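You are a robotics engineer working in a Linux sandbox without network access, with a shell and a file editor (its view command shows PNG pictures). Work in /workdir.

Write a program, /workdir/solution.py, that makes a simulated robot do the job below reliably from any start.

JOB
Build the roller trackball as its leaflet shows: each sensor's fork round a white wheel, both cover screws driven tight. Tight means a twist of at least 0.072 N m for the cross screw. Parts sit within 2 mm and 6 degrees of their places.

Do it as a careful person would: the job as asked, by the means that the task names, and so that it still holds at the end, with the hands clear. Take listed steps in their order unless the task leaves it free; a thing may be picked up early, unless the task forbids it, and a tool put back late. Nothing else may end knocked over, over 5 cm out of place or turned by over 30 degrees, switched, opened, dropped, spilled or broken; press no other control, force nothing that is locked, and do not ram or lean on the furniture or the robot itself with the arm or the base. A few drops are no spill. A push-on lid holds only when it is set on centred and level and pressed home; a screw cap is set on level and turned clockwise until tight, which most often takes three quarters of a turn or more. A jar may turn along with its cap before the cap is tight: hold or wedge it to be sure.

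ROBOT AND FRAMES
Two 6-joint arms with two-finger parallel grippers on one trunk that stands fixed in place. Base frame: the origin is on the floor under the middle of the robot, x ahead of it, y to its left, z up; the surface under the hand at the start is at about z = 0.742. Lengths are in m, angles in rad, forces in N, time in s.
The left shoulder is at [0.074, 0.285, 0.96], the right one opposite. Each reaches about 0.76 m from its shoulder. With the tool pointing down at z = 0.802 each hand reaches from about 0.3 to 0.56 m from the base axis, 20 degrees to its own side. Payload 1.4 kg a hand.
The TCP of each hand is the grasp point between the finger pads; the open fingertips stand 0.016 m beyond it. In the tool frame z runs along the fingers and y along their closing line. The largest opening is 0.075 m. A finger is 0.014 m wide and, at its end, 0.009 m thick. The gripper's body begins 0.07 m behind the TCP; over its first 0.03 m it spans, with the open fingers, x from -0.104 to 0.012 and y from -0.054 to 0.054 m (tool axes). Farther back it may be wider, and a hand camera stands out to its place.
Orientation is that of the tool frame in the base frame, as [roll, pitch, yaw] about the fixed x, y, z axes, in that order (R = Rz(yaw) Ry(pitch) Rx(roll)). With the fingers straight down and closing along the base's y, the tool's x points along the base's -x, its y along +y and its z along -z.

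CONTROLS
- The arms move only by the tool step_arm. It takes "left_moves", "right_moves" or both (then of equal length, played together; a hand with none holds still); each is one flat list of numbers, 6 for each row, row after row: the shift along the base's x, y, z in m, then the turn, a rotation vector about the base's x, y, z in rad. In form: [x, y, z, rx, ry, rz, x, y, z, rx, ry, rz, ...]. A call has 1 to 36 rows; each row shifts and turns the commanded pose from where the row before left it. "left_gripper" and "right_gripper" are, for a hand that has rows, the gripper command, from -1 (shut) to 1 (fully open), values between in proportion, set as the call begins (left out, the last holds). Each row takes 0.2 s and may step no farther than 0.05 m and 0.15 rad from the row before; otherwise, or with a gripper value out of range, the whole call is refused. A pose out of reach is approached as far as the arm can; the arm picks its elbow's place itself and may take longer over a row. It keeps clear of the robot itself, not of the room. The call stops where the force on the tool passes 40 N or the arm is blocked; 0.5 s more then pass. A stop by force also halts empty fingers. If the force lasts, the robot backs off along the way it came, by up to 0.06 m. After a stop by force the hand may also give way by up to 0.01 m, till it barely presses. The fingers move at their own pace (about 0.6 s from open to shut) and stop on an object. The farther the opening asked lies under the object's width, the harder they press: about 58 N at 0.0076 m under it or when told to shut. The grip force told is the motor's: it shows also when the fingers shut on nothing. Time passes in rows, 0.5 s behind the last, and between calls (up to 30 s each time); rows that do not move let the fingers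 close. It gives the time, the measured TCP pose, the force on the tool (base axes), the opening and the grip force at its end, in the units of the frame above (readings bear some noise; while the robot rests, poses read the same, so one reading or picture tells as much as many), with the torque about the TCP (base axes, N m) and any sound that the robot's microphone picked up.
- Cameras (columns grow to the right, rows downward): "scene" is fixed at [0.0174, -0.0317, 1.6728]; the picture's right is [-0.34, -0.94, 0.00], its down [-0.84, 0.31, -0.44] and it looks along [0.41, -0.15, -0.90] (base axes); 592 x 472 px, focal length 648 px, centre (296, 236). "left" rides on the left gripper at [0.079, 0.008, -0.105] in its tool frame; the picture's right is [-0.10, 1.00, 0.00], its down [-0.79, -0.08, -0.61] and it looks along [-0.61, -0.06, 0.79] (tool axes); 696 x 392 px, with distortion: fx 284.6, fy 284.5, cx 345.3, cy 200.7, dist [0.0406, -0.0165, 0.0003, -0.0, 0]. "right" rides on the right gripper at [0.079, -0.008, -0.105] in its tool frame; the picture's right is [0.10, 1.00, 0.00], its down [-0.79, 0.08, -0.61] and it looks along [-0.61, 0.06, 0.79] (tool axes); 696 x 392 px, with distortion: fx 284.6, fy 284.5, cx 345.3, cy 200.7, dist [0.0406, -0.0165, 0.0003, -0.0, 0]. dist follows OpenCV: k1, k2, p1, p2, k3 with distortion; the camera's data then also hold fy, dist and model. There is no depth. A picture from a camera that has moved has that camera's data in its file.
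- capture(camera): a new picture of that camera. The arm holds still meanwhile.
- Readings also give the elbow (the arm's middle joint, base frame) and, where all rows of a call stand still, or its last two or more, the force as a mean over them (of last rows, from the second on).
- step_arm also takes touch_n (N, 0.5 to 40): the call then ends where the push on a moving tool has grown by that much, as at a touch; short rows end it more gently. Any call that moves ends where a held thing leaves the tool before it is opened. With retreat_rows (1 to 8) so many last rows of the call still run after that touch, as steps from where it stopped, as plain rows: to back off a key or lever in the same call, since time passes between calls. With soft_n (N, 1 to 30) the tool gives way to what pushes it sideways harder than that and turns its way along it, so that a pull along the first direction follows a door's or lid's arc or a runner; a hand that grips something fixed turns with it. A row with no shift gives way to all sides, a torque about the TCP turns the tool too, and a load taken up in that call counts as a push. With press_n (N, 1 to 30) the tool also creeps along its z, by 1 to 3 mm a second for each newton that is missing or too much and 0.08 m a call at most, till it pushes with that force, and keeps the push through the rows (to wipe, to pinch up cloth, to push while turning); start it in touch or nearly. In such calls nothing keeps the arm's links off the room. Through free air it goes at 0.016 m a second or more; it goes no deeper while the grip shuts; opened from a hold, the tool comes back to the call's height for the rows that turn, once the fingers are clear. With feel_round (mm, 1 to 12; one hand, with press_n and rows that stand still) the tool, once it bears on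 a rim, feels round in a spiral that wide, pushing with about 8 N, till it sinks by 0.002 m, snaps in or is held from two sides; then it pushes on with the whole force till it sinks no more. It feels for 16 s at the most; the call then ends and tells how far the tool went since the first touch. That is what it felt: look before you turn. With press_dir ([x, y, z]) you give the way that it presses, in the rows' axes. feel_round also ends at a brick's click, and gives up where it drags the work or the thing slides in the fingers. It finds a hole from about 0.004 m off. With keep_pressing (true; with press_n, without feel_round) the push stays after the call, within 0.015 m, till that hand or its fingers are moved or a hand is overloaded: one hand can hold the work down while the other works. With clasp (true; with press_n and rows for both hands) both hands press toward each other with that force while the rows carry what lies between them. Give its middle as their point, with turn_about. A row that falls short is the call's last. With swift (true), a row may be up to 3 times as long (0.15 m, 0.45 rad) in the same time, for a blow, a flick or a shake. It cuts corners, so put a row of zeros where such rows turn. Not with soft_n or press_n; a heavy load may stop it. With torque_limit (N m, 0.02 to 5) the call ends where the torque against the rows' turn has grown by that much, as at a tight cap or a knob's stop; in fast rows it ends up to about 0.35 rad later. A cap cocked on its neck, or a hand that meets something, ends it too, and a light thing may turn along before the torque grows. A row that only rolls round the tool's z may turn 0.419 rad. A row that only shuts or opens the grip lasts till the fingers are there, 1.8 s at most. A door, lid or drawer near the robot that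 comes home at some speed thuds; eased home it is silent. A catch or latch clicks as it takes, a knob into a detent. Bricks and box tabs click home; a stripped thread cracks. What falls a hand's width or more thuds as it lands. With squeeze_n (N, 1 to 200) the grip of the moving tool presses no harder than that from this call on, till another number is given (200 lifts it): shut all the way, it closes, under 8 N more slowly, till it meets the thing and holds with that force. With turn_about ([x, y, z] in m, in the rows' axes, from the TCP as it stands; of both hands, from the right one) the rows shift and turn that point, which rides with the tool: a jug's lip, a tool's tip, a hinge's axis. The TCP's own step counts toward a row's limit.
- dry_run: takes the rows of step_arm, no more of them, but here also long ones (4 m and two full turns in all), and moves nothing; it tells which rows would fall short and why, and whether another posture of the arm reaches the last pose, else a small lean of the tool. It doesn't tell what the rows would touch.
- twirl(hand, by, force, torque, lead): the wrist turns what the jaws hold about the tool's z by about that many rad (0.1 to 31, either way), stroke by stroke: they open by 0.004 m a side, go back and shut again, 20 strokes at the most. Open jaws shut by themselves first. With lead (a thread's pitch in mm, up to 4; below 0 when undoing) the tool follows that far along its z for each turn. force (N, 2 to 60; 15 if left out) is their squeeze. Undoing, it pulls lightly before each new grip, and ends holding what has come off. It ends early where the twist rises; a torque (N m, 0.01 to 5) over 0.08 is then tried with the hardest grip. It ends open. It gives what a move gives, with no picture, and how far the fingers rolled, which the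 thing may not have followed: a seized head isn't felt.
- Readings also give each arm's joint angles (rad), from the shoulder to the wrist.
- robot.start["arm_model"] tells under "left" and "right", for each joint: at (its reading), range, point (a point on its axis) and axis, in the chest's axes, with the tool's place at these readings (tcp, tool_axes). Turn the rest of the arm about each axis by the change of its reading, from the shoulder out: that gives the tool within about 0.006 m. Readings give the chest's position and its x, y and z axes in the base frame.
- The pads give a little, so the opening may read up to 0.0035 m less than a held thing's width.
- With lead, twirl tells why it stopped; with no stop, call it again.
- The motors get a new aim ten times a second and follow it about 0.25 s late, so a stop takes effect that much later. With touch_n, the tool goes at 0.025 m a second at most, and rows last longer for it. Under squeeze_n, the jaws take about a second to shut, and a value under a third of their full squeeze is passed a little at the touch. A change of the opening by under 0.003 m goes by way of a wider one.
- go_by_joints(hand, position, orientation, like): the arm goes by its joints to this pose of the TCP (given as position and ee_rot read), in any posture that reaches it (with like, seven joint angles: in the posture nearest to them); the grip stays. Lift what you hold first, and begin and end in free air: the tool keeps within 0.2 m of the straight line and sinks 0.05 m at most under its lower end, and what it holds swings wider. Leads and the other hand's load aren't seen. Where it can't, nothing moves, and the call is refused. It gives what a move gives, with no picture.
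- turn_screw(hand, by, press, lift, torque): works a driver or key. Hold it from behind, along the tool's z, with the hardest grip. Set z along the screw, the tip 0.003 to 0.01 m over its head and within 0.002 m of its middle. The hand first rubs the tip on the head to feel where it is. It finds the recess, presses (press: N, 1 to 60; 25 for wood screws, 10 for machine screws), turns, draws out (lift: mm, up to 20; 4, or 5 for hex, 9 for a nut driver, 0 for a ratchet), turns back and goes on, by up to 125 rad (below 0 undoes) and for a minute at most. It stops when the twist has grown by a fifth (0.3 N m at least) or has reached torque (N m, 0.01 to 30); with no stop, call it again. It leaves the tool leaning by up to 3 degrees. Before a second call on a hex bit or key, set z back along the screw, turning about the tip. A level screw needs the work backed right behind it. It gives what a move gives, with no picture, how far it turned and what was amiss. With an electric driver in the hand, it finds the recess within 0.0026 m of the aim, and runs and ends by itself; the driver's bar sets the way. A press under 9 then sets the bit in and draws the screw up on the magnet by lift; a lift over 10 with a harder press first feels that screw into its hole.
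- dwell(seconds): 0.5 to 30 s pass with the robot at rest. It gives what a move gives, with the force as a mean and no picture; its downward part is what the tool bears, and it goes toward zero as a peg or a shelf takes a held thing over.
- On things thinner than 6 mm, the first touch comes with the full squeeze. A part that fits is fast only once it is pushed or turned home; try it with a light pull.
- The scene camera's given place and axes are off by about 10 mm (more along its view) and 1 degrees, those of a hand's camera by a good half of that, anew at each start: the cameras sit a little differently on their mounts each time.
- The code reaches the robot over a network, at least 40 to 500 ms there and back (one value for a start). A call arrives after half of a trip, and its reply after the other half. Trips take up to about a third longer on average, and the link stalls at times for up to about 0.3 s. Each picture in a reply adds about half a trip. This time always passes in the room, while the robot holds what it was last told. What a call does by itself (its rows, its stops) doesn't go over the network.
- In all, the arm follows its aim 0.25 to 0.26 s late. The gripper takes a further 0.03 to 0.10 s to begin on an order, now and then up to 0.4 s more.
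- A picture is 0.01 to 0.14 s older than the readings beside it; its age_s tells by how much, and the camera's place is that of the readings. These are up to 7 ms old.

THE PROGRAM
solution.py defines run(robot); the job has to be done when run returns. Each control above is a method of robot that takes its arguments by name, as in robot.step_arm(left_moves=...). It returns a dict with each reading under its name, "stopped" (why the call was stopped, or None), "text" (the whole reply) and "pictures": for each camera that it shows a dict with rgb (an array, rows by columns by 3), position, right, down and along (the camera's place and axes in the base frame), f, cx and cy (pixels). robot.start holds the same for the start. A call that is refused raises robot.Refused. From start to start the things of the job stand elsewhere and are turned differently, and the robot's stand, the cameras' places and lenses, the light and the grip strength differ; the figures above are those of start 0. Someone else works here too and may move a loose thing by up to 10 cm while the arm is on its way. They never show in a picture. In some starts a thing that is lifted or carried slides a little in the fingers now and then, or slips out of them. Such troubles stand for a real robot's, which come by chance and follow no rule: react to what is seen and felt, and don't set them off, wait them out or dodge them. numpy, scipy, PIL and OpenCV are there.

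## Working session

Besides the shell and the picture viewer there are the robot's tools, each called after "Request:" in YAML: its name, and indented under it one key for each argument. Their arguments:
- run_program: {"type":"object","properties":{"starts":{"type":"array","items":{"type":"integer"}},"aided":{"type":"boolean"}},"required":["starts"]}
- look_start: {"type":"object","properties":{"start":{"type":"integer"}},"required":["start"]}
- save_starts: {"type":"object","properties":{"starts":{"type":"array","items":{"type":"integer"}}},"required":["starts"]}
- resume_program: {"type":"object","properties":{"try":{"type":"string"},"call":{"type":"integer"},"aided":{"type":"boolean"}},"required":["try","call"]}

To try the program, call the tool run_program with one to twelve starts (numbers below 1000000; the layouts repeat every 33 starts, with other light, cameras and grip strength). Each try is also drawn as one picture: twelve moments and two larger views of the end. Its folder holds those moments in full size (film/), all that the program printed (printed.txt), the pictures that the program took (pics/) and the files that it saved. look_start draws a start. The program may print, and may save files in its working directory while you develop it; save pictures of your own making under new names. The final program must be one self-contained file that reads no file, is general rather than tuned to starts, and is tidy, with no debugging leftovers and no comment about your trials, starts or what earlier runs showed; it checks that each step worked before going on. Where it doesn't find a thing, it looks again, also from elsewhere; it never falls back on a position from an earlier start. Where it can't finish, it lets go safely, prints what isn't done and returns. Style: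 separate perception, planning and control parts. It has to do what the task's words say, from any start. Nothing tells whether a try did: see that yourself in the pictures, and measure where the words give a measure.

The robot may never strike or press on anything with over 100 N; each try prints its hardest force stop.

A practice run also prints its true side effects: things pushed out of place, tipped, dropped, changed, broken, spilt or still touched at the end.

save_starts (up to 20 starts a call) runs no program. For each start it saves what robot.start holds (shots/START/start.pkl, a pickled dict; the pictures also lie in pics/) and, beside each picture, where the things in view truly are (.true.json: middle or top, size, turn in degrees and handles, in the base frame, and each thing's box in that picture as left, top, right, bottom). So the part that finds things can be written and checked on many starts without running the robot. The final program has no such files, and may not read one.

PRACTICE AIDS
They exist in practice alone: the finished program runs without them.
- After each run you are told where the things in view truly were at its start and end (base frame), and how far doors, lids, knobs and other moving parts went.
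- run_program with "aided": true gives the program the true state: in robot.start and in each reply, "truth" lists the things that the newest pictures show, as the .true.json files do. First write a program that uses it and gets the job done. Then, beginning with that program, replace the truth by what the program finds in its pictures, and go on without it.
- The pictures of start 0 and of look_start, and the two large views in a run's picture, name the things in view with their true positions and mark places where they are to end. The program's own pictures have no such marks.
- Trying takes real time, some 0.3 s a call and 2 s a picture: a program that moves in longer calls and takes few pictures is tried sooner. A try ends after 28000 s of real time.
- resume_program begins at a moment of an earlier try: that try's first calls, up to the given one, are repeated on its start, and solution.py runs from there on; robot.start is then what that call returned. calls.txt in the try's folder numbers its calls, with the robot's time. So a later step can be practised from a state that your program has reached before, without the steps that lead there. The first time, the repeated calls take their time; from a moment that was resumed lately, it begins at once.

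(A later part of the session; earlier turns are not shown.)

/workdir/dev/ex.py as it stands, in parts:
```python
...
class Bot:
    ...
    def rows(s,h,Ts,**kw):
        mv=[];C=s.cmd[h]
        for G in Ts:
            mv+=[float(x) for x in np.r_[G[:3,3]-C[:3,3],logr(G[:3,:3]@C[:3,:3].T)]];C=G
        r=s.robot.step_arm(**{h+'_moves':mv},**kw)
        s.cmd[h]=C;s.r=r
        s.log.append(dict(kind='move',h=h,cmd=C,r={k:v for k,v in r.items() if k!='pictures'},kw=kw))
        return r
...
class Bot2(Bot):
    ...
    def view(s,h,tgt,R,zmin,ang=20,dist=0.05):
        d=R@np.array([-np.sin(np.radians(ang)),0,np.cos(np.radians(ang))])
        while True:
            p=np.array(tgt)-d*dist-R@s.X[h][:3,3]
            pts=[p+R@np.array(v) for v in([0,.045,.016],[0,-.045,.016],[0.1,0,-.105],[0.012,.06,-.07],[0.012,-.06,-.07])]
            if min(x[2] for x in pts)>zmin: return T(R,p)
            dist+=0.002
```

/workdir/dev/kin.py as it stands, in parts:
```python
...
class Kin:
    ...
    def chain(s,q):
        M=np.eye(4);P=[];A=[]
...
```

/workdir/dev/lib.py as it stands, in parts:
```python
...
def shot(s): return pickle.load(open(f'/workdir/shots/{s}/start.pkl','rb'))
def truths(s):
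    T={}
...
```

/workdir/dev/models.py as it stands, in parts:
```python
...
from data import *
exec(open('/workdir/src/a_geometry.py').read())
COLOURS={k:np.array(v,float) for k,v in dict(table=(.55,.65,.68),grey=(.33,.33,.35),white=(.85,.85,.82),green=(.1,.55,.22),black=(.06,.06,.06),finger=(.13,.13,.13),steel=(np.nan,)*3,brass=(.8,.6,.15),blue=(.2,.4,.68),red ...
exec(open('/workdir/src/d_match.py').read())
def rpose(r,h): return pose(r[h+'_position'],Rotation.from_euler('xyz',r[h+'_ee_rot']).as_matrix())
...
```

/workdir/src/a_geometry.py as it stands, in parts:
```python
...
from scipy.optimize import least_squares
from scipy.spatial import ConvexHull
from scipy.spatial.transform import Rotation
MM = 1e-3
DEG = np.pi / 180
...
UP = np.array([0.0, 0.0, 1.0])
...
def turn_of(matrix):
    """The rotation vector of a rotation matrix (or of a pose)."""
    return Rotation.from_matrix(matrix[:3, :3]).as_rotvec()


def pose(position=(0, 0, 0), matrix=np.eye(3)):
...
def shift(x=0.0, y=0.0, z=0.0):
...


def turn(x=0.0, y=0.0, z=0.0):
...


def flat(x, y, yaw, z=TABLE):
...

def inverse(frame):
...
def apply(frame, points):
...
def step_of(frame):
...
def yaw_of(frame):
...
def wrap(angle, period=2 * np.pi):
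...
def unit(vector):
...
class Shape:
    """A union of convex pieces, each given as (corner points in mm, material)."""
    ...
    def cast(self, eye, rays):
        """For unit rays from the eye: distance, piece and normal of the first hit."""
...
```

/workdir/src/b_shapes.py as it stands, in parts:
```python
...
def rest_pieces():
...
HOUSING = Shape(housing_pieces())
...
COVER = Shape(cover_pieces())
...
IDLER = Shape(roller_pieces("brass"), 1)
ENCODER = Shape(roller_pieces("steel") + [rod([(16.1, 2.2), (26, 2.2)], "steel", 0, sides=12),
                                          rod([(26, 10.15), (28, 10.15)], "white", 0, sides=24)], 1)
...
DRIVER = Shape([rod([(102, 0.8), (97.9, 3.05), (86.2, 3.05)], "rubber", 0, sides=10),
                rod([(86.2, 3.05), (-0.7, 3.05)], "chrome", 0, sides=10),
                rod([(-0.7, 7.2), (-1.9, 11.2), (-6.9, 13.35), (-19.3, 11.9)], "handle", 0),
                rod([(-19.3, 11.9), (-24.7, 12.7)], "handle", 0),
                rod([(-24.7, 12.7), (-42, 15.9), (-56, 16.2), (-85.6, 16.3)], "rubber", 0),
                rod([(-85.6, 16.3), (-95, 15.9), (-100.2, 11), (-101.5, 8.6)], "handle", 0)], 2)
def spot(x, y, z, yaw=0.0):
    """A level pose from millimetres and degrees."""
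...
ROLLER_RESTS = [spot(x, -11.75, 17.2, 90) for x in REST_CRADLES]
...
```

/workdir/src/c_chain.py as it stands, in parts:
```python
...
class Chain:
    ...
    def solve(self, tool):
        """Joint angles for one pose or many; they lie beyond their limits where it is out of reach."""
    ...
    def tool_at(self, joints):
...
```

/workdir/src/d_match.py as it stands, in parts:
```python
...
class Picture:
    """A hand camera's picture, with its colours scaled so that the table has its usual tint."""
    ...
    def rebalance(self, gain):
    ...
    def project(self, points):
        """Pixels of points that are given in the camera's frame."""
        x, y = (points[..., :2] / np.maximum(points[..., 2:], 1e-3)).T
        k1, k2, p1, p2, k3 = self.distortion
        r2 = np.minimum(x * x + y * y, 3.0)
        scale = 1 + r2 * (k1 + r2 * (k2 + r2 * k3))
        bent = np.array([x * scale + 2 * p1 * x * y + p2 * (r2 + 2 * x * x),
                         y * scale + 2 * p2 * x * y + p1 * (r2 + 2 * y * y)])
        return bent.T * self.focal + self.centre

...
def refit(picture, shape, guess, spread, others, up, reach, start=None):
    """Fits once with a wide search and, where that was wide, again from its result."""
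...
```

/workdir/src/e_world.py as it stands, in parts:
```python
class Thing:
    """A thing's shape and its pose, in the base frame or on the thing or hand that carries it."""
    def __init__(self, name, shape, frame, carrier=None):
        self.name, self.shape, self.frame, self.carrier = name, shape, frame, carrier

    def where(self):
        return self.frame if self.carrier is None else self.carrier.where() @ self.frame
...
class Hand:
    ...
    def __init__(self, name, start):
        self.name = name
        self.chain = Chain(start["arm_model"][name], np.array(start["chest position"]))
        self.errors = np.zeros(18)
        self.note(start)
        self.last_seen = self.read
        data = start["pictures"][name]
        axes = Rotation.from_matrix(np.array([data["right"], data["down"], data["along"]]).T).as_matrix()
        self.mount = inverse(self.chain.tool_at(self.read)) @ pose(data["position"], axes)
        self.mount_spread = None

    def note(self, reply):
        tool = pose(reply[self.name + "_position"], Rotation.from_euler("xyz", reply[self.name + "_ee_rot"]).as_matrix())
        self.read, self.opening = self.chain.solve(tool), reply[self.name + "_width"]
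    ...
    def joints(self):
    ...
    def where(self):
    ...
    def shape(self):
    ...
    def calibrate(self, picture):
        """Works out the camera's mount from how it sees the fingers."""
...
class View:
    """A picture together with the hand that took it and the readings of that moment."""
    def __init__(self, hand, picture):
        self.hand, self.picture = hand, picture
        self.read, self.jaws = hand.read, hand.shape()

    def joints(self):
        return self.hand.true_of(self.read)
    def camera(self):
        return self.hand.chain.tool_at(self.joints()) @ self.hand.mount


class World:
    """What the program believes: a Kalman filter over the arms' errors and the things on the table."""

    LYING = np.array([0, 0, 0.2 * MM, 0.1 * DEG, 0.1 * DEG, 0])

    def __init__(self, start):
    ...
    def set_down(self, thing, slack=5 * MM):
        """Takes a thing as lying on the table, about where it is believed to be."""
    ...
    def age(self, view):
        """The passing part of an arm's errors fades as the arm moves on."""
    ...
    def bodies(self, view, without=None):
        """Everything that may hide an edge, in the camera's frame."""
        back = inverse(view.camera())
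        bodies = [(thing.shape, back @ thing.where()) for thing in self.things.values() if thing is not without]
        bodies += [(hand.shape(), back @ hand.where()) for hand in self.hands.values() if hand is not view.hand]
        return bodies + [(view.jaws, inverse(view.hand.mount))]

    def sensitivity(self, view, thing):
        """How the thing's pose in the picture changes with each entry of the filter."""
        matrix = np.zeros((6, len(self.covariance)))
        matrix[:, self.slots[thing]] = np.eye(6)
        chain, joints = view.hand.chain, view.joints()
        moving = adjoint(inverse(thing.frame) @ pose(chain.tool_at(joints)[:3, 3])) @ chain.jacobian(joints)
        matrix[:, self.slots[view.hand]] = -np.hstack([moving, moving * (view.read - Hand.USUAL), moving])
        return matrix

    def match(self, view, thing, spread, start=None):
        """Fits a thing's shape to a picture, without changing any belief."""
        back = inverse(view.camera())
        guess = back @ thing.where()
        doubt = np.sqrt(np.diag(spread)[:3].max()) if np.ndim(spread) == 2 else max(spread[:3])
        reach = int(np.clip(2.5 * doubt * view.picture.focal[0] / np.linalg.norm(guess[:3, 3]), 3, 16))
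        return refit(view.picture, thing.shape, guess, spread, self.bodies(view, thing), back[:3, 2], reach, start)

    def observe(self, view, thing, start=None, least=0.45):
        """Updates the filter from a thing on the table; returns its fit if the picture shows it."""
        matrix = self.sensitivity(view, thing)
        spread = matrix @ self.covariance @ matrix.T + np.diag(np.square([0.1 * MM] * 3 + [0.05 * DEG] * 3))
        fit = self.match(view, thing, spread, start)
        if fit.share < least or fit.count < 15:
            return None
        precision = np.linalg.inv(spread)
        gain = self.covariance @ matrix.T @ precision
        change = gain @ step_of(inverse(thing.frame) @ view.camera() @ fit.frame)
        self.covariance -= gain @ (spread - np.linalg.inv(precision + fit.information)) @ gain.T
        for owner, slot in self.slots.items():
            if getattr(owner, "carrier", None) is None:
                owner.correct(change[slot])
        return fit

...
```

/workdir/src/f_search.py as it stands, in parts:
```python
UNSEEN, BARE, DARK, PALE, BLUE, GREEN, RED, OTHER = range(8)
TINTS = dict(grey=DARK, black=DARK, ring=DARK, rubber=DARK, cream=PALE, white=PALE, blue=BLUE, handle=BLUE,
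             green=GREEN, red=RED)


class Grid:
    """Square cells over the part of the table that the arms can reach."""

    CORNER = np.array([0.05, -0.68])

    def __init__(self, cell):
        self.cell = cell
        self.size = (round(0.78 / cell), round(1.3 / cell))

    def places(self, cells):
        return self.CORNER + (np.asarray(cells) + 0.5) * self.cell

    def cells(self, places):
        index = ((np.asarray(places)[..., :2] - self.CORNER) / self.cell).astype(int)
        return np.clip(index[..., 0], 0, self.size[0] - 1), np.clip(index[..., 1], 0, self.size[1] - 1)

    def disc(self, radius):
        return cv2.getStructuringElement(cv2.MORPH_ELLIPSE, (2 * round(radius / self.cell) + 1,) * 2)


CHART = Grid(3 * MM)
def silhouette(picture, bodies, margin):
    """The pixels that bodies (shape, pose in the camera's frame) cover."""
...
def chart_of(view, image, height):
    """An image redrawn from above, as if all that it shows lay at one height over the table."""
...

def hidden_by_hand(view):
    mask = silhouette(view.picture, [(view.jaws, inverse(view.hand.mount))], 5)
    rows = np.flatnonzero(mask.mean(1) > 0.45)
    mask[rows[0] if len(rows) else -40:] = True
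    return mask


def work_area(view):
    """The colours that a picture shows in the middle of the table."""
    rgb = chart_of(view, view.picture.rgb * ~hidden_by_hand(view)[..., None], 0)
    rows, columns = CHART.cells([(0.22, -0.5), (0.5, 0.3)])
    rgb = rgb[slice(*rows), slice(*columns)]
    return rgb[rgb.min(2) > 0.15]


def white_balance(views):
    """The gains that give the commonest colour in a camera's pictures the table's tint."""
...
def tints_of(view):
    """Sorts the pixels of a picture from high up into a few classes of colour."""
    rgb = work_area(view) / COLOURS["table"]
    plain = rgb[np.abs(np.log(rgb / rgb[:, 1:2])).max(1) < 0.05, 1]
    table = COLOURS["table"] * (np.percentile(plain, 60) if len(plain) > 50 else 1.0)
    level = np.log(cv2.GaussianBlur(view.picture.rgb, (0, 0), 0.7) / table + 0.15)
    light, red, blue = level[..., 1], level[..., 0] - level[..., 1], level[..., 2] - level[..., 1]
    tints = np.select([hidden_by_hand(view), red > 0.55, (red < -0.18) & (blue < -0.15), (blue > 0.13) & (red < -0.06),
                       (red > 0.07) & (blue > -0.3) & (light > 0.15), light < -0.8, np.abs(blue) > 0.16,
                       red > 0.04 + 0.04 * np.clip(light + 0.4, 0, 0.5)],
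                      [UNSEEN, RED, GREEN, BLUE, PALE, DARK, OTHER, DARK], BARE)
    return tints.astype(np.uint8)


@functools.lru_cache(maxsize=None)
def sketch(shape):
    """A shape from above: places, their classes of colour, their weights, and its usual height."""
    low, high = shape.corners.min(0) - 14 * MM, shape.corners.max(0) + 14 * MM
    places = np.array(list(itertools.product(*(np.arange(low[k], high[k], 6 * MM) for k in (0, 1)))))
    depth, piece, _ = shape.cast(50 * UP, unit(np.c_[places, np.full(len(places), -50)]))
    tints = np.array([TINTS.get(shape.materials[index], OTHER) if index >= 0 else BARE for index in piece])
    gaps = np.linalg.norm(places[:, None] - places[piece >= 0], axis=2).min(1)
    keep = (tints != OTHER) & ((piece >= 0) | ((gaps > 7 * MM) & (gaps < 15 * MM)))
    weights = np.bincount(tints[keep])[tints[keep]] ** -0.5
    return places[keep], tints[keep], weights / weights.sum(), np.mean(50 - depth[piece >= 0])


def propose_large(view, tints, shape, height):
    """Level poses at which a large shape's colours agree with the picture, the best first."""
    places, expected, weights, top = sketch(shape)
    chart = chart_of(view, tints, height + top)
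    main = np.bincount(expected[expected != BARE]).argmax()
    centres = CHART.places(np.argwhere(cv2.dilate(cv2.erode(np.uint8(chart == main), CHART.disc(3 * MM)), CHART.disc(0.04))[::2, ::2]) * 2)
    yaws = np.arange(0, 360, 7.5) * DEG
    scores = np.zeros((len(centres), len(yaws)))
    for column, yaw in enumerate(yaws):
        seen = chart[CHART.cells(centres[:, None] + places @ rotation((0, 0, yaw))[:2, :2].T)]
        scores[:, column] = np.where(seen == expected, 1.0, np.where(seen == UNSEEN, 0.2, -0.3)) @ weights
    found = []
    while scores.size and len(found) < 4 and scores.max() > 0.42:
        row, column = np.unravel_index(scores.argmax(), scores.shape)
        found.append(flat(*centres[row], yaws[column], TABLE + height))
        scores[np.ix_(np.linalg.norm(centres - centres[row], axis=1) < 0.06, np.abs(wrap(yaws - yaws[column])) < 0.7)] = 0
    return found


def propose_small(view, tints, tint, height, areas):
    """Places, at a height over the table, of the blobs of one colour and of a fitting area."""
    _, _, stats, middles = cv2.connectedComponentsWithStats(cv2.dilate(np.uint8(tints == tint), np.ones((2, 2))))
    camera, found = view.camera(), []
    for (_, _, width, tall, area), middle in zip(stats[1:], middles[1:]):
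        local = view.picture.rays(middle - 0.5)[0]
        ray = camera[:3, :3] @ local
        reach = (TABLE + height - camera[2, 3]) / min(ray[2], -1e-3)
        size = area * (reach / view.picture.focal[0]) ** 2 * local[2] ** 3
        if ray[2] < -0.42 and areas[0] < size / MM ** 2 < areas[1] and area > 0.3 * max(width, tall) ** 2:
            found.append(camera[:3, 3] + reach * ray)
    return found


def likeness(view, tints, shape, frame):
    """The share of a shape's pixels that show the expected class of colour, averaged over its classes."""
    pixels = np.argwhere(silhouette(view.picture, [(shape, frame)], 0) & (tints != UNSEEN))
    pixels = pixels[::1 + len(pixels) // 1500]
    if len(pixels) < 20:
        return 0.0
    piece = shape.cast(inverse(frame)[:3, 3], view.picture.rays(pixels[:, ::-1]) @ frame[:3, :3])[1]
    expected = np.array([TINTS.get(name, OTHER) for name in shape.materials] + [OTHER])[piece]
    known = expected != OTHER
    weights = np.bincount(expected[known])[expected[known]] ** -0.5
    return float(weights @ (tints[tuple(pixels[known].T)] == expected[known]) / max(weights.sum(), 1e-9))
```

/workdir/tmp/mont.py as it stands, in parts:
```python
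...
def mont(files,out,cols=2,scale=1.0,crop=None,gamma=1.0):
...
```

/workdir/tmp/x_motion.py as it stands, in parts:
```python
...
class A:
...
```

View /workdir/tmp/a.png

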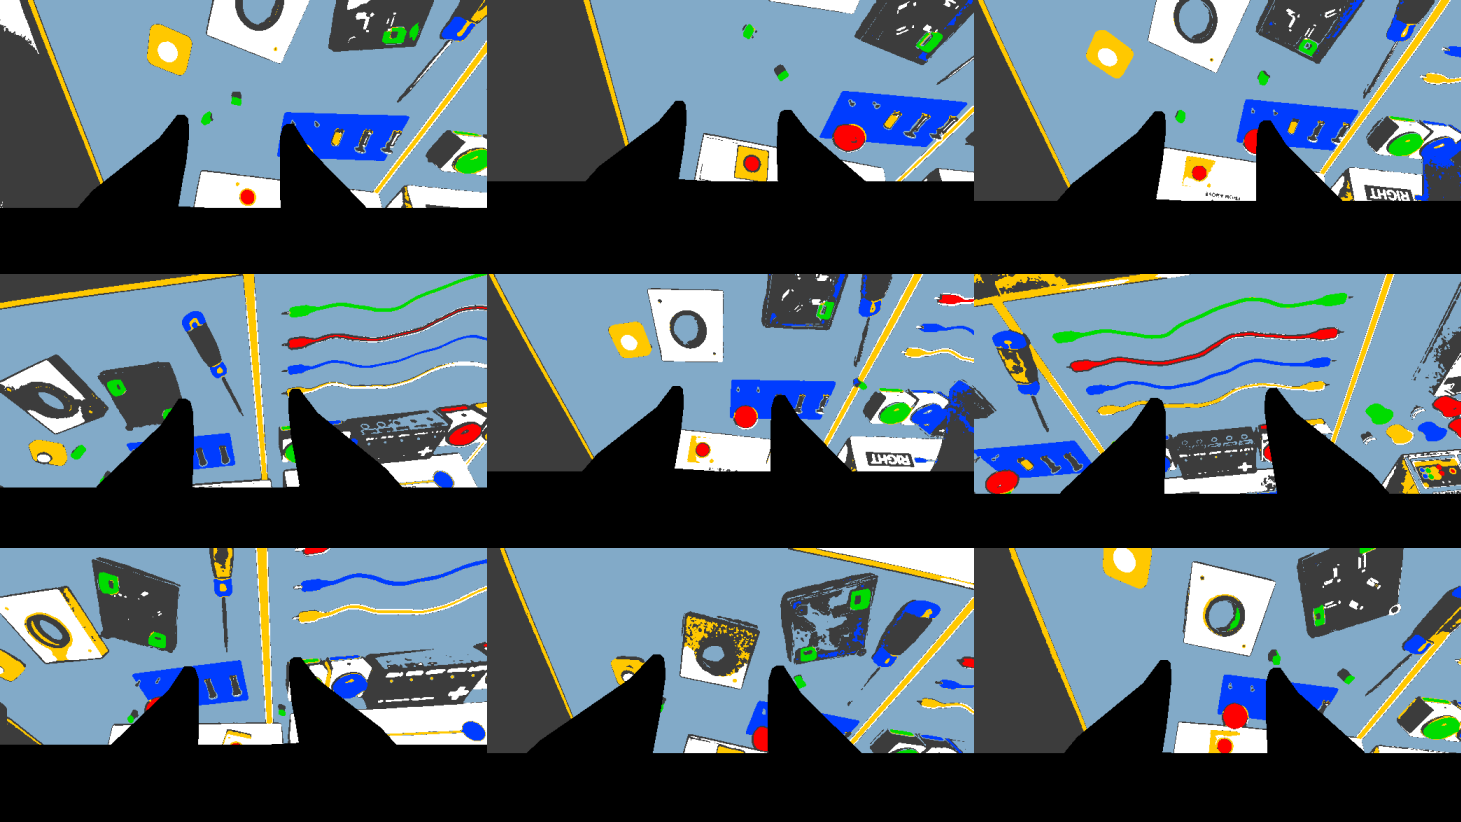

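```bash
cd /workdir; python - <<'E'
p='src/f_search.py';s=open(p).read()
s=s.replace("(red > 0.07) & (blue > -0.3) & (light > 0.15), light < -0.8, np.abs(blue) > 0.16,","(red > 0.07) & (blue > -0.35) & (light > np.where(blue < -0.09, -0.5, 0.15)),\n                       light < -0.8, np.abs(blue) > 0.16,")
s=s.replace("""    places, expected, weights, top = sketch(shape)
    chart = chart_of(view, tints, height + top)
""","""    places, expected, weights, top = sketch(shape)
    chart = chart_of(view, view.tints(), height + top)
""").replace("def propose_large(view, tints, shape, height)","def propose_large(view, shape, height)")
s=s.replace("np.where(seen == expected, 1.0, np.where(seen == UNSEEN, 0.2, -0.3)) @ weights","AGREEMENT[expected, seen] @ weights")
s=s.replace("""class Grid:""","""AGREEMENT = np.maximum(np.eye(8), 0.1)
AGREEMENT[BARE, BARE + 1:] = AGREEMENT[BARE + 1:, BARE] = -0.3
AGREEMENT[:, UNSEEN] = 0.2


class Grid:""").replace("RED)\n\n\nAGREE","RED)\nAGREE")
s=s.replace("def propose_small(view, tints, tint, height, areas)","def propose_small(view, tint, height, areas)").replace("np.uint8(tints == tint), np.ones((2, 2))","np.uint8(view.tints() == tint), np.ones((2, 2))")
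s=s.replace('''def likeness(view, tints, shape, frame):
    """The share of a shape's pixels that show the expected class of colour, averaged over its classes."""
''','''def likeness(view, shape, frame):
    """The share of a shape's pixels that show the expected class of colour, averaged over its classes."""
    tints = view.tints()
''')
open(p,'w').write(s)
p='src/e_world.py';s=open(p).read()
s=s.replace('''        self.read, self.jaws = hand.read, hand.shape()
''','''        self.read, self.jaws = hand.read, hand.shape()
        self.tints = functools.cache(lambda: tints_of(self))
''')
s=s.replace('''        matrix = np.zeros((6, len(self.covariance)))
        matrix[:, self.slots[thing]] = np.eye(6)
''','''        matrix = np.zeros((6, len(self.covariance)))
        if thing in self.slots:
            matrix[:, self.slots[thing]] = np.eye(6)
''')
open(p,'w').write(s)
E
cat > tmp/t10.py <<'E'
import sys;sys.path.insert(0,'/workdir/dev')
from lib import *
import time
def loaded():
    P=rest_pieces()
    for sh,f in zip((ENCODER,ENCODER,IDLER),ROLLER_RESTS): P+=[(apply(f,p*MM)/MM,m) for p,m in sh.pieces]
    return Shape(P)
LR=loaded()
K={'trackball housing':(HOUSING,0,360),'trackball cover':(COVER,0,180),'rest':(LR,0,360),'blue screwdriver':(DRIVER,.014,360)}
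for s in map(int,sys.argv[1:]):
  st=shot(s);T={t['name']:t for t in truths(s)}
  e=T.get('brass idler roller')
  if e: R=flat(*e['centre'][:2],(e['yaw']+90)*DEG,.7592)@inverse(ROLLER_RESTS[2]);T['rest']=dict(centre=R[:3,3],yaw=yaw_of(R)/DEG)
  for h in HANDS:
    W=World(st);v=View(W.hands[h],Picture(st['pictures'][h]));v.picture.rebalance(white_balance([v]));v.hand.calibrate(v.picture)
    out=f'{s}{h[0]}'
    for n,(sh,ht,per) in K.items():
        t0=time.time();res=[]
        for P in propose_large(v,sh,ht):
            if sh is DRIVER: P=P@turn(y=.07)
            t=Thing(n,sh,P);A=W.sensitivity(v,t);S=A@W.covariance@A.T+np.diag(np.square([.008,.008,.001,.005,.01,.1]))
            f=W.match(v,t,S);G=v.camera()@f.frame
            d=np.linalg.norm(G[:2,3]-T[n]['centre'][:2])/MM if n in T else -1;dy=wrap(yaw_of(G)/DEG-T[n]['yaw'],per) if n in T else 0
            res.append((f.share,f.count,likeness(v,sh,f.frame),d,dy))
        res.sort(key=lambda r:-r[0]*min(r[1],100))
        out+=f' | {n.split()[-1][:3]} '+' '.join(f'({a:.2f} {b:.0f} L{c:.1f} {d:.0f}mm {e:.0f}°)' for a,b,c,d,e in res[:2])
    print(out)
E
time OMP_NUM_THREADS=1 python tmp/t10.py 0 1 3 9 16 21 25 27
```

```text
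0l | hou (0.60 1136 L0.8 30mm 2°) (0.44 786 L0.6 29mm 92°) | cov (0.74 468 L0.9 32mm 1°) (0.69 439 L0.9 32mm 2°) | res (0.51 573 L0.8 19mm 4°) (0.43 292 L0.8 34mm -175°) | scr (0.45 178 L0.8 26mm 2°) (0.10 46 L0.5 129mm -171°)
0r | hou (0.70 693 L0.8 19mm -1°) (0.55 539 L0.6 20mm 89°) | cov (0.31 234 L0.5 382mm -86°) (0.31 234 L0.5 381mm -86°) | res (0.66 975 L0.8 15mm -1°) (0.34 495 L0.6 47mm -2°) | scr (0.45 140 L0.7 19mm -1°) (0.20 92 L0.4 145mm -173°)
1l | hou (0.26 491 L0.6 531mm 12°) (0.23 467 L0.6 537mm -77°) | cov (0.19 121 L0.6 767mm 1°) (0.19 120 L0.6 767mm -89°) | res (0.69 841 L0.8 10mm 0°) (0.49 412 L0.8 12mm 180°) | scr (0.15 68 L0.5 291mm -31°) (0.14 63 L0.5 402mm -149°)
1r | hou (0.53 506 L0.8 9mm -2°) (0.27 224 L0.5 9mm -178°) | cov (0.32 245 L0.5 340mm -7°) (0.32 243 L0.5 341mm -7°) | res (0.73 1091 L0.8 5mm -1°) (0.39 598 L0.7 5mm 179°) | scr (0.14 66 L0.5 125mm 86°) (0.11 41 L0.5 147mm -15°)
3l | hou (0.25 279 L0.5 508mm -73°) (0.25 296 L0.4 520mm 106°) | cov (0.80 401 L0.9 9mm 2°) (0.80 401 L0.9 10mm 2°) | res (0.75 1166 L0.9 15mm 3°) (0.49 770 L0.7 66mm 2°) | scr (0.27 121 L0.5 114mm 173°) (0.18 86 L0.6 325mm -100°)
3r | hou (0.80 911 L0.8 7mm -2°) (0.53 519 L0.6 9mm -92°) | cov (0.83 318 L0.9 6mm -2°) (0.83 315 L0.9 6mm -2°) | res (0.71 1048 L0.8 6mm -2°) (0.38 553 L0.7 6mm 178°) | scr (0.32 106 L0.6 12mm -12°) (0.18 78 L0.5 125mm 60°)
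9l | hou (0.50 817 L0.7 23mm 2°) (0.41 628 L0.6 25mm -179°) | cov (0.80 583 L0.9 19mm -0°) (0.80 582 L0.9 19mm -0°) | res (0.62 657 L0.7 17mm 1°) (0.44 284 L0.8 26mm -180°) | scr (0.73 346 L0.9 19mm -1°) (0.26 77 L0.8 110mm 176°)
9r | hou (0.81 1517 L0.7 15mm 0°) (0.62 1106 L0.6 15mm -90°) | cov (0.85 570 L0.9 16mm -1°) (0.85 569 L0.9 16mm -1°) | res (0.70 521 L0.7 19mm -1°) (0.35 359 L0.6 29mm 180°) | scr (0.23 100 L0.8 17mm -10°) (0.19 83 L0.5 106mm 155°)
16l | hou (0.68 847 L0.7 22mm 3°) (0.40 527 L0.6 21mm -87°) | cov (0.72 460 L0.9 30mm 4°) (0.72 460 L0.9 30mm 4°) | res (0.44 530 L0.8 13mm 4°) (0.37 332 L0.7 13mm -176°) | scr (0.11 52 L0.6 98mm 73°) (0.10 42 L0.6 183mm -18°)
16r | hou (0.80 866 L0.8 10mm 2°) (0.50 539 L0.6 10mm -88°) | cov (0.83 630 L0.9 6mm 2°) (0.83 630 L0.9 6mm 2°) | res (0.63 942 L0.8 8mm 3°) (0.38 530 L0.7 7mm -177°) | scr (0.82 268 L0.7 17mm 3°) (0.33 119 L0.6 317mm -98°)
21l | hou (0.62 1151 L0.8 9mm 1°) (0.43 773 L0.6 8mm -89°) | cov (0.68 486 L0.9 9mm 0°) (0.68 485 L0.9 8mm 0°) | res (0.43 555 L0.8 12mm 0°) (0.28 332 L0.7 16mm 180°) | scr (0.17 76 L0.3 87mm -168°) (0.12 52 L0.5 67mm 76°)
21r | hou (0.79 1281 L0.8 11mm -0°) (0.50 848 L0.6 11mm 180°) | cov (0.87 511 L0.9 12mm -1°) (0.86 510 L0.9 12mm -1°) | res (0.76 915 L0.8 13mm -0°) (0.40 495 L0.5 62mm 1°) | scr (0.73 246 L0.6 15mm 1°) (0.30 131 L0.5 311mm -67°)
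25l | hou (0.41 654 L0.6 30mm 1°) (0.31 512 L0.5 30mm -90°) | cov (0.34 257 L0.7 54mm -87°) (0.34 255 L0.7 54mm 3°) | res (0.71 917 L0.8 25mm 2°) (0.37 415 L0.7 31mm -177°) | scr (0.86 370 L0.9 25mm -0°) (0.22 82 L0.8 104mm 179°)
25r | hou (0.69 1280 L0.6 20mm -3°) (0.01 19 L0.5 541mm -120°) | cov (0.79 535 L0.9 13mm -3°) (0.79 535 L0.9 13mm -3°) | res  | scr (0.30 129 L0.9 24mm -8°) (0.19 61 L0.9 96mm 163°)
27l | hou (0.76 1415 L0.8 11mm 0°) (0.55 956 L0.6 11mm -90°) | cov (0.83 604 L0.9 11mm -0°) (0.83 604 L0.9 11mm -0°) | res (0.78 871 L0.8 11mm 0°) (0.68 467 L0.8 11mm -180°) | scr (0.45 192 L0.6 12mm 2°) (0.25 121 L0.5 127mm -173°)
27r | hou (0.56 772 L0.8 14mm 1°) (0.43 661 L0.6 14mm 91°) | cov (0.79 525 L0.9 14mm -0°) (0.79 525 L0.9 14mm -0°) | res (0.74 750 L0.9 12mm -1°) (0.36 368 L0.5 40mm -2°) | scr (0.41 174 L0.7 18mm 5°) (0.34 54 L0.7 108mm -175°)
real	5m12.963s
user	4m3.413s
sys	1m6.548s
```

```bash
cd /workdir; OMP_NUM_THREADS=1 python -m cProfile -s cumtime tmp/t10.py 9 | grep -E "src/|ncalls" | head -24 | cut -c1-130
```

```text
   ncalls  tottime  percall  cumtime  percall filename:lineno(function)
```

```bash
cd /workdir; OMP_NUM_THREADS=1 python -m cProfile -s cumtime tmp/t10.py 9 | grep -E "[a-z]_[a-z]*\.py|ncalls" | head -24 | cut -c1-130
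```

```text
   ncalls  tottime  percall  cumtime  percall filename:lineno(function)
        8   20.887    2.611   40.299    5.037 f_search.py:110(propose_large)
      388    7.102    0.018   18.718    0.048 f_search.py:21(cells)
       42    0.002    0.000   12.641    0.301 d_match.py:176(refit)
       84    0.400    0.005   12.639    0.150 d_match.py:143(fit_shape)
       28    0.002    0.000   10.404    0.372 e_world.py:150(match)
      336    0.433    0.001    6.402    0.019 d_match.py:66(__init__)
      336    0.368    0.001    4.973    0.015 d_match.py:50(cast_into)
      816    3.155    0.004    4.624    0.006 a_geometry.py:149(cast)
        2    0.000    0.000    2.293    1.147 e_world.py:61(calibrate)
       16    0.000    0.000    2.291    0.143 e_world.py:67(<genexpr>)
       12    1.071    0.089    1.902    0.158 a_geometry.py:115(__init__)
       84    0.327    0.004    1.855    0.022 d_match.py:118(best_shift)
      420    0.431    0.001    1.853    0.004 d_match.py:95(response)
        1    0.006    0.006    1.387    1.387 b_shapes.py:1(<module>)
     1680    0.193    0.000    1.323    0.001 d_match.py:127(misfit)
        1    0.000    0.000    1.134    1.134 a_geometry.py:1(<module>)
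      336    0.116    0.000    1.133    0.003 d_match.py:106(search)
     1680    0.320    0.000    1.043    0.001 d_match.py:100(<genexpr>)
     1680    0.012    0.000    0.861    0.001 a_geometry.py:77(step_of)
     3834    0.776    0.000    0.803    0.000 d_match.py:21(project)
     1680    0.252    0.000    0.751    0.000 a_geometry.py:40(turn_of)
     1260    0.013    0.000    0.723    0.001 d_match.py:42(sample)
     8784    0.459    0.000    0.574    0.000 _index_tricks_impl.py:344(__getitem__)
```

```bash
cd /workdir; python - <<'E'
p='src/f_search.py';s=open(p).read()
a=s.index('@functools.lru_cache(maxsize=None)\ndef sketch');b=s.index('def propose_small')
s=s[:a]+'''@functools.lru_cache(maxsize=None)
def sketch(shape):
    """A shape from above: points on it and round it, their classes of colour, and their weights."""
    low, high = shape.corners.min(0) - 14 * MM, shape.corners.max(0) + 14 * MM
    places = np.array(list(itertools.product(*(np.arange(low[k], high[k], 3.5 * MM) for k in (0, 1)))))
    depth, piece, _ = shape.cast(50 * UP, unit(np.c_[places, np.full(len(places), -50)]))
    tints = np.array([TINTS.get(shape.materials[index], OTHER) if index >= 0 else BARE for index in piece])
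    heights = 50 - depth[piece >= 0]
    gaps, nearest = cKDTree(places[piece >= 0]).query(places)
    keep = (tints != OTHER) & ((piece >= 0) | ((gaps > 6 * MM) & (gaps < 13 * MM)))
    weights = np.bincount(tints[keep])[tints[keep]] ** -0.5
    return np.c_[places, heights[nearest]][keep], tints[keep], weights / weights.sum()


def agreement(view, shape, frames):
    """How well a picture's colours agree with a shape at each of some poses."""
    points, expected, weights = sketch(shape)
    frames = inverse(view.camera()) @ np.array(frames)
    local = np.einsum("fij,pj->fpi", frames[:, :3, :3], points) + frames[:, None, :3, 3]
    seen = cv2.remap(view.tints(), view.picture.project(local).astype(np.float32), None, cv2.INTER_NEAREST)
    return AGREEMENT[expected, seen] @ weights


def propose_large(view, shape, lying):
    """Poses at which a large shape's colours agree with the picture, the best first."""
    points, expected, weights = sketch(shape)
    chart = chart_of(view, view.tints(), apply(lying, points)[:, 2].mean())
    layers = {tint: cv2.blur(np.float32(AGREEMENT[tint, chart]), (3, 3))[::2, ::2] for tint in set(expected)}
    half = int(np.linalg.norm(points[:, :2], axis=1).max() / (2 * CHART.cell)) + 1
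    yaws, scores = np.arange(0, 360, 7.5) * DEG, []
    for yaw in yaws:
        cells = np.rint(apply(turn(z=yaw), points)[:, :2] / (2 * CHART.cell)).astype(int) + half
        scores.append(0)
        for tint, layer in layers.items():
            kernel = np.zeros((2 * half + 1,) * 2, np.float32)
            np.add.at(kernel, tuple(cells[expected == tint].T), weights[expected == tint])
            scores[-1] = scores[-1] + cv2.filter2D(layer, -1, kernel, borderType=cv2.BORDER_CONSTANT)
    scores, found = np.array(scores), []
    floor = max(0.42, 0.75 * scores.max())
    while len(found) < 4 and scores.max() > floor:
        index, row, column = np.unravel_index(scores.argmax(), scores.shape)
        scores[np.abs(wrap(yaws - yaws[index])) < 0.7, max(row - 10, 0):row + 11, max(column - 10, 0):column + 11] = 0
        frame = flat(*CHART.places((2 * row, 2 * column)), yaws[index])
        for step in (5, 5, 2.5, 2.5):
            tries = [frame @ spot(x, y, 0, 0.7 * yaw) for x, y, yaw in itertools.product((0, -step, step), repeat=3)]
            frame = tries[agreement(view, shape, np.array(tries) @ lying).argmax()]
        found.append(frame @ lying)
    return found


'''+s[b:]
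s=s.replace("rubber=DARK, cream","rubber=DARK, chrome=DARK, cream").replace("white=PALE, blue=BLUE, handle=BLUE,\n             green","white=PALE, blue=BLUE,\n             handle=BLUE, green")
open(p,'w').write(s)
p='src/a_geometry.py';s=open(p).read()
s=s.replace("from scipy.spatial import ConvexHull","from scipy.spatial import ConvexHull, cKDTree")
s=s.replace('''    """The rotation vector of a rotation matrix (or of a pose)."""
    return Rotation.from_matrix(matrix[:3, :3]).as_rotvec()''','''    """The rotation vector of a rotation matrix (or of a pose)."""
    sines = np.array([matrix[2, 1] - matrix[1, 2], matrix[0, 2] - matrix[2, 0], matrix[1, 0] - matrix[0, 1]]) / 2
    angle = np.arctan2(np.linalg.norm(sines), (np.trace(matrix[:3, :3]) - 1) / 2)
    return sines / np.sinc(angle / np.pi) if angle < 3 else Rotation.from_matrix(matrix[:3, :3]).as_rotvec()''')
open(p,'w').write(s)
p='src/d_match.py';s=open(p).read()
s=s.replace("x, y = (points[..., :2] / np.maximum(points[..., 2:], 1e-3)).T","x, y = np.moveaxis(points[..., :2] / np.maximum(points[..., 2:], 1e-3), -1, 0)")
s=s.replace('''        bent = np.array([x * scale + 2 * p1 * x * y + p2 * (r2 + 2 * x * x),
                         y * scale + 2 * p2 * x * y + p1 * (r2 + 2 * y * y)])
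        return bent.T * self.focal + self.centre''','''        bent = np.stack([x * scale + 2 * p1 * x * y + p2 * (r2 + 2 * x * x),
                         y * scale + 2 * p2 * x * y + p1 * (r2 + 2 * y * y)], -1)
        return bent * self.focal + self.centre''')
open(p,'w').write(s)
p='tmp/t10.py';s=open(p).read()
s=s.replace("propose_large(v,sh,ht)","propose_large(v,sh,shift(z=ht)@turn(y=.07*(sh is DRIVER)))").replace("            if sh is DRIVER: P=P@turn(y=.07)\n","")
s=s.replace("likeness(v,sh,f.frame)","agreement(v,sh,[G])[0]").replace("L{c:.1f}","L{c:.2f}").replace("res[:2]","res[:1]")
open(p,'w').write(s)
E
time OMP_NUM_THREADS=1 python tmp/t10.py 0 1 3 9 16 21 25 27
```

```text
0l | hou (0.70 1324 L0.79 29mm 2°) | cov (0.74 468 L0.72 33mm 2°) | res (0.48 545 L0.50 21mm 4°) | scr (0.46 181 L0.80 26mm 2°)
0r | hou (0.71 698 L0.51 19mm -1°) | cov (0.31 234 L0.63 382mm -86°) | res (0.65 951 L0.76 15mm -1°) | scr (0.49 155 L0.48 16mm 1°)
1l | hou (0.26 495 L0.54 531mm 12°) | cov (0.19 122 L0.55 767mm -89°) | res (0.69 842 L0.60 10mm 0°) | scr (0.16 75 L0.45 395mm -144°)
1r | hou (0.54 510 L0.52 9mm -2°) | cov (0.32 243 L0.61 341mm -7°) | res (0.73 1091 L0.73 5mm -1°) | scr (0.19 87 L0.49 127mm 91°)
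3l | hou (0.28 341 L0.42 494mm -73°) | cov (0.80 408 L0.68 10mm 2°) | res (0.75 1167 L0.82 15mm 3°) | scr (0.32 126 L0.07 361mm -85°)
3r | hou (0.80 919 L0.57 7mm -2°) | cov (0.83 316 L0.69 6mm -2°) | res (0.71 1049 L0.71 6mm -2°) | scr (0.80 262 L0.56 8mm -2°)
9l | hou (0.73 1255 L0.66 18mm 1°) | cov (0.80 583 L0.82 19mm -0°) | res (0.60 644 L0.47 17mm 1°) | scr (0.74 347 L0.90 19mm -1°)
9r | hou (0.82 1523 L0.70 15mm 0°) | cov (0.84 568 L0.95 16mm -1°) | res (0.70 521 L0.48 19mm -1°) | scr (0.79 341 L0.72 16mm -1°)
16l | hou (0.68 853 L0.66 22mm 3°) | cov (0.72 463 L0.70 30mm 4°) | res (0.44 526 L0.61 12mm 4°) | scr (0.52 162 L0.57 13mm 3°)
16r | hou (0.80 868 L0.62 10mm 2°) | cov (0.83 629 L0.94 6mm 2°) | res (0.63 941 L0.73 8mm 3°) | scr (0.83 270 L0.58 18mm 3°)
21l | hou (0.62 1148 L0.83 8mm 1°) | cov (0.68 485 L0.80 9mm 0°) | res (0.44 575 L0.64 11mm 1°) | scr (0.17 80 L0.46 82mm -170°)
21r | hou (0.78 1271 L0.82 11mm -0°) | cov (0.86 510 L0.87 12mm -1°) | res (0.75 911 L0.65 13mm -0°) | scr (0.73 245 L0.56 15mm 0°)
25l | hou (0.40 626 L0.51 31mm -0°) | cov (0.36 273 L0.65 34mm 86°) | res (0.68 893 L0.59 24mm 3°) | scr (0.85 367 L0.90 25mm -0°)
25r | hou (0.71 1308 L0.53 20mm -3°) | cov (0.79 536 L0.94 13mm -3°) | res  | scr (0.65 283 L0.71 21mm -3°)
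27l | hou (0.76 1416 L0.79 11mm 0°) | cov (0.83 604 L0.83 11mm -0°) | res (0.78 863 L0.52 11mm 0°) | scr (0.45 191 L0.72 12mm 2°)
27r | hou (0.56 775 L0.77 14mm 1°) | cov (0.79 524 L0.95 14mm -0°) | res (0.67 677 L0.58 12mm -1°) | scr (0.40 174 L0.55 19mm 13°)
real	1m39.419s
user	1m38.960s
sys	0m0.699s
```

```bash
cd /workdir; python - <<'E'
p='src/f_search.py';s=open(p).read()
a=s.index('def likeness')
s=s[:a].rstrip()+'\n\n\n'
open(p,'w').write(s)
p='src/e_world.py';s=open(p).read()
a=s.index('    def match(self');b=s.index('        if fit.share < least or fit.count < 15')
s=s[:a]+'''    def doubt(self, view, thing):
        """The covariance of a thing's pose in a picture, in the thing's own frame."""
        matrix = self.sensitivity(view, thing)
        return matrix @ self.covariance @ matrix.T + np.diag(np.square([0.1 * MM] * 3 + [0.05 * DEG] * 3))

    def match(self, view, thing, spread, start=None):
        """Fits a thing's shape to a picture, without changing any belief."""
        back = inverse(view.camera())
        guess = back @ thing.where()
        doubt = np.sqrt(np.diag(spread)[:3].max()) if np.ndim(spread) == 2 else max(spread[:3])
        reach = int(np.clip(2.5 * doubt * view.picture.focal[0] / np.linalg.norm(guess[:3, 3]), 3, 16))
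        return refit(view.picture, thing.shape, guess, spread, self.bodies(view, thing), back[:3, 2],
                     reach if start is None else 3, start)

    def observe(self, view, thing, start=None, least=0.45):
        """Updates the filter from a thing on the table; returns its fit if the picture shows it."""
        matrix, spread = self.sensitivity(view, thing), self.doubt(view, thing)
        fit = self.match(view, thing, spread, start)
'''+s[b:]
s=s.replace('''        return self.hand.chain.tool_at(self.joints()) @ self.hand.mount
''','''        return self.hand.chain.tool_at(self.joints()) @ self.hand.mount

    def shows(self, points):
        """Which of some points lie in the picture and not behind the hand's own fingers."""
        local = apply(inverse(self.camera()), points)
        pixels = self.picture.project(local)[None].astype(np.float32)
        return (cv2.remap(self.open(), pixels, None, cv2.INTER_NEAREST)[0] > 0) & (local[:, 2] > 0.02)
''').replace('''        self.tints = functools.cache(lambda: tints_of(self))
''','''        self.open = functools.cache(lambda: open_pixels(self))
        self.tints = functools.cache(lambda: tints_of(self))
''').replace('''        self.mount_spread = None

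''','''        self.mount_spread = None
        self.gain = np.ones(3)

''')
open(p,'w').write(s)
p='src/f_search.py';s=open(p).read()
s=s.replace('''def hidden_by_hand(view):
    mask''','''def open_pixels(view):
    """A mask of the pixels that the camera's own hand leaves free."""
    mask''').replace('''    mask[rows[0] if len(rows) else -40:] = True
    return mask''','''    mask[rows[0] if len(rows) else -40:] = True
    return np.uint8(~mask)''').replace("~hidden_by_hand(view)[..., None]","view.open()[..., None]").replace("np.select([hidden_by_hand(view),","np.select([view.open() == 0,")
open(p,'w').write(s)
p='src/b_shapes.py';s=open(p).read()
s+='''LYING_DRIVER = spot(0, 0, 14) @ turn(y=4 * DEG)

LOADED_REST = Shape(rest_pieces() + [(apply(frame, points * MM) / MM, material) for shape, frame in zip(
    (ENCODER, ENCODER, IDLER), ROLLER_RESTS) for points, material in shape.pieces])


'''
open(p,'w').write(s)
E
cat > src/g_survey.py <<'E'
def levelled(frame, lying=np.eye(4)):
    """The nearest pose at which a thing lies on the table in its usual way."""
    frame = frame @ inverse(lying)
    return flat(*frame[:2, 3], yaw_of(frame)) @ lying


class Survey:
    """Finds the things of the job in views from high up, and charts whatever else is in the way."""

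    PROPOSED = np.diag(np.square([5 * MM, 5 * MM, 1 * MM, 0.2 * DEG, 0.5 * DEG, 4 * DEG]))

    def __init__(self, world):
        self.world, self.views = world, []
        self.heights = np.zeros(CHART.size)
        self.bare = np.zeros(CHART.size, bool)
        self.wanted = [Thing("housing", HOUSING, None), Thing("cover", COVER, None),
                       Thing("rest", LOADED_REST, None), Thing("driver", DRIVER, None)]

    def take_in(self, views):
        """Works through a new set of views."""
        self.views = views
        for hand in self.world.hands.values():
            own = [view for view in views if view.hand is hand]
            if own and hand.mount_spread is None:
                hand.gain = white_balance(own)
                for view in own:
                    view.picture.rebalance(hand.gain)
                    hand.calibrate(view.picture)
                    view.open.cache_clear()
        unseen = set(self.wanted)
        for least, things in ((0.62, self.wanted), (0.47, unseen)):
            for view in views if things else ():
                self.world.age(view)
                unseen -= {thing for thing in list(things) if self.sight(view, thing, least)}
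        return [thing.name for thing in unseen]

    def sight(self, view, thing, least):
        """Looks for a large thing where it is believed to be, then all over the picture."""
        world, known = self.world, thing.name in self.world.things
        if known:
            doubt = world.doubt(view, thing)
            if view.shows(apply(thing.where(), thing.shape.points)).mean() < 0.3 and not thing.lost:
                return False
            if np.diag(doubt)[:2].max() < (9 * MM) ** 2 and world.observe(view, thing, least=least - 0.08):
                return True
        lying = LYING_DRIVER if thing.shape is DRIVER else np.eye(4)
        trials = [Thing(thing.name, thing.shape, frame) for frame in propose_large(view, thing.shape, lying)]
        fits = [world.match(view, trial, world.doubt(view, trial) + self.PROPOSED) for trial in trials]
        fit = max(fits, key=lambda fit: fit.share * np.sqrt(fit.count), default=None)
        if fit is None or fit.share < least or fit.count < 130:
            return False
        frame = view.camera() @ fit.frame
        if known and thing.shape is COVER and abs(wrap(yaw_of(frame) - yaw_of(thing.frame))) > 0.8:
            frame = frame @ turn(z=np.pi / 2 * np.round((yaw_of(thing.frame) - yaw_of(frame)) / (np.pi / 2)))
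        step = step_of(inverse(thing.frame) @ frame) if known else None
        if not known or step @ np.linalg.solve(doubt + self.PROPOSED, step) > 25:
            thing.frame = levelled(frame, lying)
            world.set_down(thing, 0.05)
        return world.observe(view, thing, inverse(view.camera()) @ frame, least - 0.08) is not None

    def covered(self, view, margin=4):
        """The pixels in which known things, or the other hand, show."""
        return silhouette(view.picture, self.world.bodies(view), margin)

    def blobs(self, tint, height, areas):
        """Places where the views agree on a blob of one colour that no known thing explains, the surest first."""
        sightings, charts = [], []
        for view in self.views:
            tints = np.where(self.covered(view, 1), np.uint8(UNSEEN), view.tints())
            sightings += propose_small(view, tints, tint, height, areas)
            charts.append(chart_of(view, tints, height))
        ranked = []
        while sightings:
            gaps = np.linalg.norm(np.array(sightings)[:, None] - sightings, axis=2)
            gaps = gaps[(gaps < 12 * MM).sum(1).argmax()]
            place = np.median(np.array(sightings)[gaps < 12 * MM], 0)
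            open_views = sum(chart[CHART.cells(place)] != UNSEEN for chart in charts)
            ranked.append(((gaps < 12 * MM).sum() / (open_views + 1.5), place))
            sightings = [sighting for sighting, gap in zip(sightings, gaps) if gap > 20 * MM]
        return [place for merit, place in sorted(ranked, key=lambda entry: -entry[0]) if merit > 0.12]

    def chart(self):
        """Charts the bare table, and how high the things may be that hide the rest of it."""
        bare, busy = np.zeros(CHART.size, bool), np.zeros(CHART.size, bool)
        for view in self.views:
            chart = chart_of(view, np.where(self.covered(view), np.uint8(UNSEEN), view.tints()), 0)
            bare |= cv2.morphologyEx(np.uint8(chart == BARE), cv2.MORPH_OPEN, CHART.disc(9 * MM)) > 0
            busy |= chart > BARE
        for thing in self.world.things.values():
            outline = np.array(CHART.cells(apply(thing.where(), thing.shape.corners)))[::-1].T
            bare |= cv2.dilate(cv2.fillConvexPoly(np.zeros(CHART.size, np.uint8), cv2.convexHull(outline.astype(np.int32)), 1),
                               CHART.disc(6 * MM)) > 0
        far = CHART.places(np.indices(CHART.size).transpose(1, 2, 0))[..., 0] > 0.62
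        solid = (busy | far) & ~bare & (np.cumsum(bare, 0) > 8)
        solid = cv2.morphologyEx(np.uint8(solid), cv2.MORPH_OPEN, CHART.disc(12 * MM))
        depth = cv2.distanceTransform(solid, cv2.DIST_L2, 5) * CHART.cell
        self.heights = np.minimum(np.maximum(np.minimum(6 * depth, 0.04), 2.75 * depth), 0.27)
        self.bare = bare


E
python - <<'E'
p='/workdir/src/f_search.py';s=open(p).read()
s=s.replace("def propose_small(view, tint, height, areas)","def propose_small(view, tints, tint, height, areas)").replace("np.uint8(view.tints() == tint), np.ones((2, 2))","np.uint8(tints == tint), np.ones((2, 2))")
open(p,'w').write(s)
p='/workdir/src/e_world.py';s=open(p).read()
s=s.replace("self.carrier = name, shape, frame, carrier\n","self.carrier = name, shape, frame, carrier\n        self.lost = False\n")
s=s.replace("for thing in self.things.values() if thing is not without]","for thing in self.things.values()\n                  if without is None or thing.name != without.name]")
open(p,'w').write(s)
E
cat > tmp/t11.py <<'E'
import sys;sys.path.insert(0,'/workdir/dev')
from lib import *
import time
ims=[]
for s in map(int,sys.argv[1:]):
    L=pickle.load(open(f'/workdir/runs/013_start{s}/log.pkl','rb'));st=L[0]['start'];W=World(st);V=[];t0=time.time()
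    for l in L:
        if l['kind']=='pic': h=W.hands[l['h']];h.read=l['q'];V.append(View(h,Picture(l['pic'])))
    for n,h in W.hands.items(): h.read=h.chain.solve(flat(.25,.42*(1 if n=='left' else -1),0,.98)@turn(y=np.pi))
    S=Survey(W);print(s,'missing',S.take_in(V),time.time()-t0)
    T=truths(s)
    for t in W.things.values(): print(t.name,t.frame[:2,3]/MM,round(yaw_of(t.frame)/DEG,1),[(np.array(u['centre'][:2])/MM,u['yaw']) for u in T if u['name'].endswith(t.name)])
    print('green',np.array(S.blobs(GREEN,.022,(50,800)))[:,:2]/MM,[u['centre'][:2] for u in T if 'sensor' in u['name']])
    print('red',np.array(S.blobs(RED,.03,(1100,3200)))[:,:2]/MM,[u['centre'][:2] for u in T if 'red ball' in u['name']])
    S.chart();print(time.time()-t0)
    im=np.dstack([S.bare*150,np.clip(S.heights*1000,0,255),(S.heights>0)*120]).astype(np.uint8)
    for u in T: cv2.circle(im,tuple(int(c) for c in CHART.cells(np.array(u['centre']))[::-1]),2,(255,255,255),-1)
    ims.append(im[::-1,::-1].copy())
mont(ims,'/workdir/tmp/a.png',3,1.1)
E
OMP_NUM_THREADS=1 python tmp/t11.py 0 11 16
```

```text
0 missing [] 17.644063234329224
housing [ 238.26 -125.52] -170.1 [(array([ 252., -121.]), -170.0)]
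cover [ 260.33 -283.79] 77.5 [(array([ 275., -279.]), -102.0)]
driver [270.29 -10.23] -7.9 [(array([285.,  -5.]), -8.0)]
rest [455.83 -92.98] -84.5 []
green [[ 435.58 -348.12]
 [ 396.3  -298.78]
 [ 472.58  166.94]] [[0.405, -0.294], [0.455, -0.341]]
red [[ 456.14  467.14]
 [ 498.57 -185.9 ]] [[0.501, -0.164]]
18.823702573776245
11 missing [] 31.664392709732056
housing [ 529.1  -325.56] 118.7 [(array([ 525., -326.]), 118.0)]
cover [ 396.02 -175.52] 89.8 [(array([ 393., -175.]), -90.0)]
rest [535.97 -68.87] -96.0 []
driver [389.21 121.66] -5.4 [(array([389., 121.]), -5.0)]
green [[324.34 -67.53]
 [345.1  -23.17]
 [306.36 220.08]
 [599.03 227.63]
 [517.42 211.61]] [[0.341, -0.016], [0.318, -0.071]]Traceback (most recent call last):
  File "/workdir/tmp/t11.py", line 14, in <module>
    print('red',np.array(S.blobs(RED,.03,(1100,3200)))[:,:2]/MM,[u['centre'][:2] for u in T if 'red ball' in u['name']])
                ~~~~~~~~~~~~~~~~~~~~~~~~~~~~~~~~~~~~~~^^^^^^
IndexError: too many indices for array: array is 1-dimensional, but 2 were indexed
```

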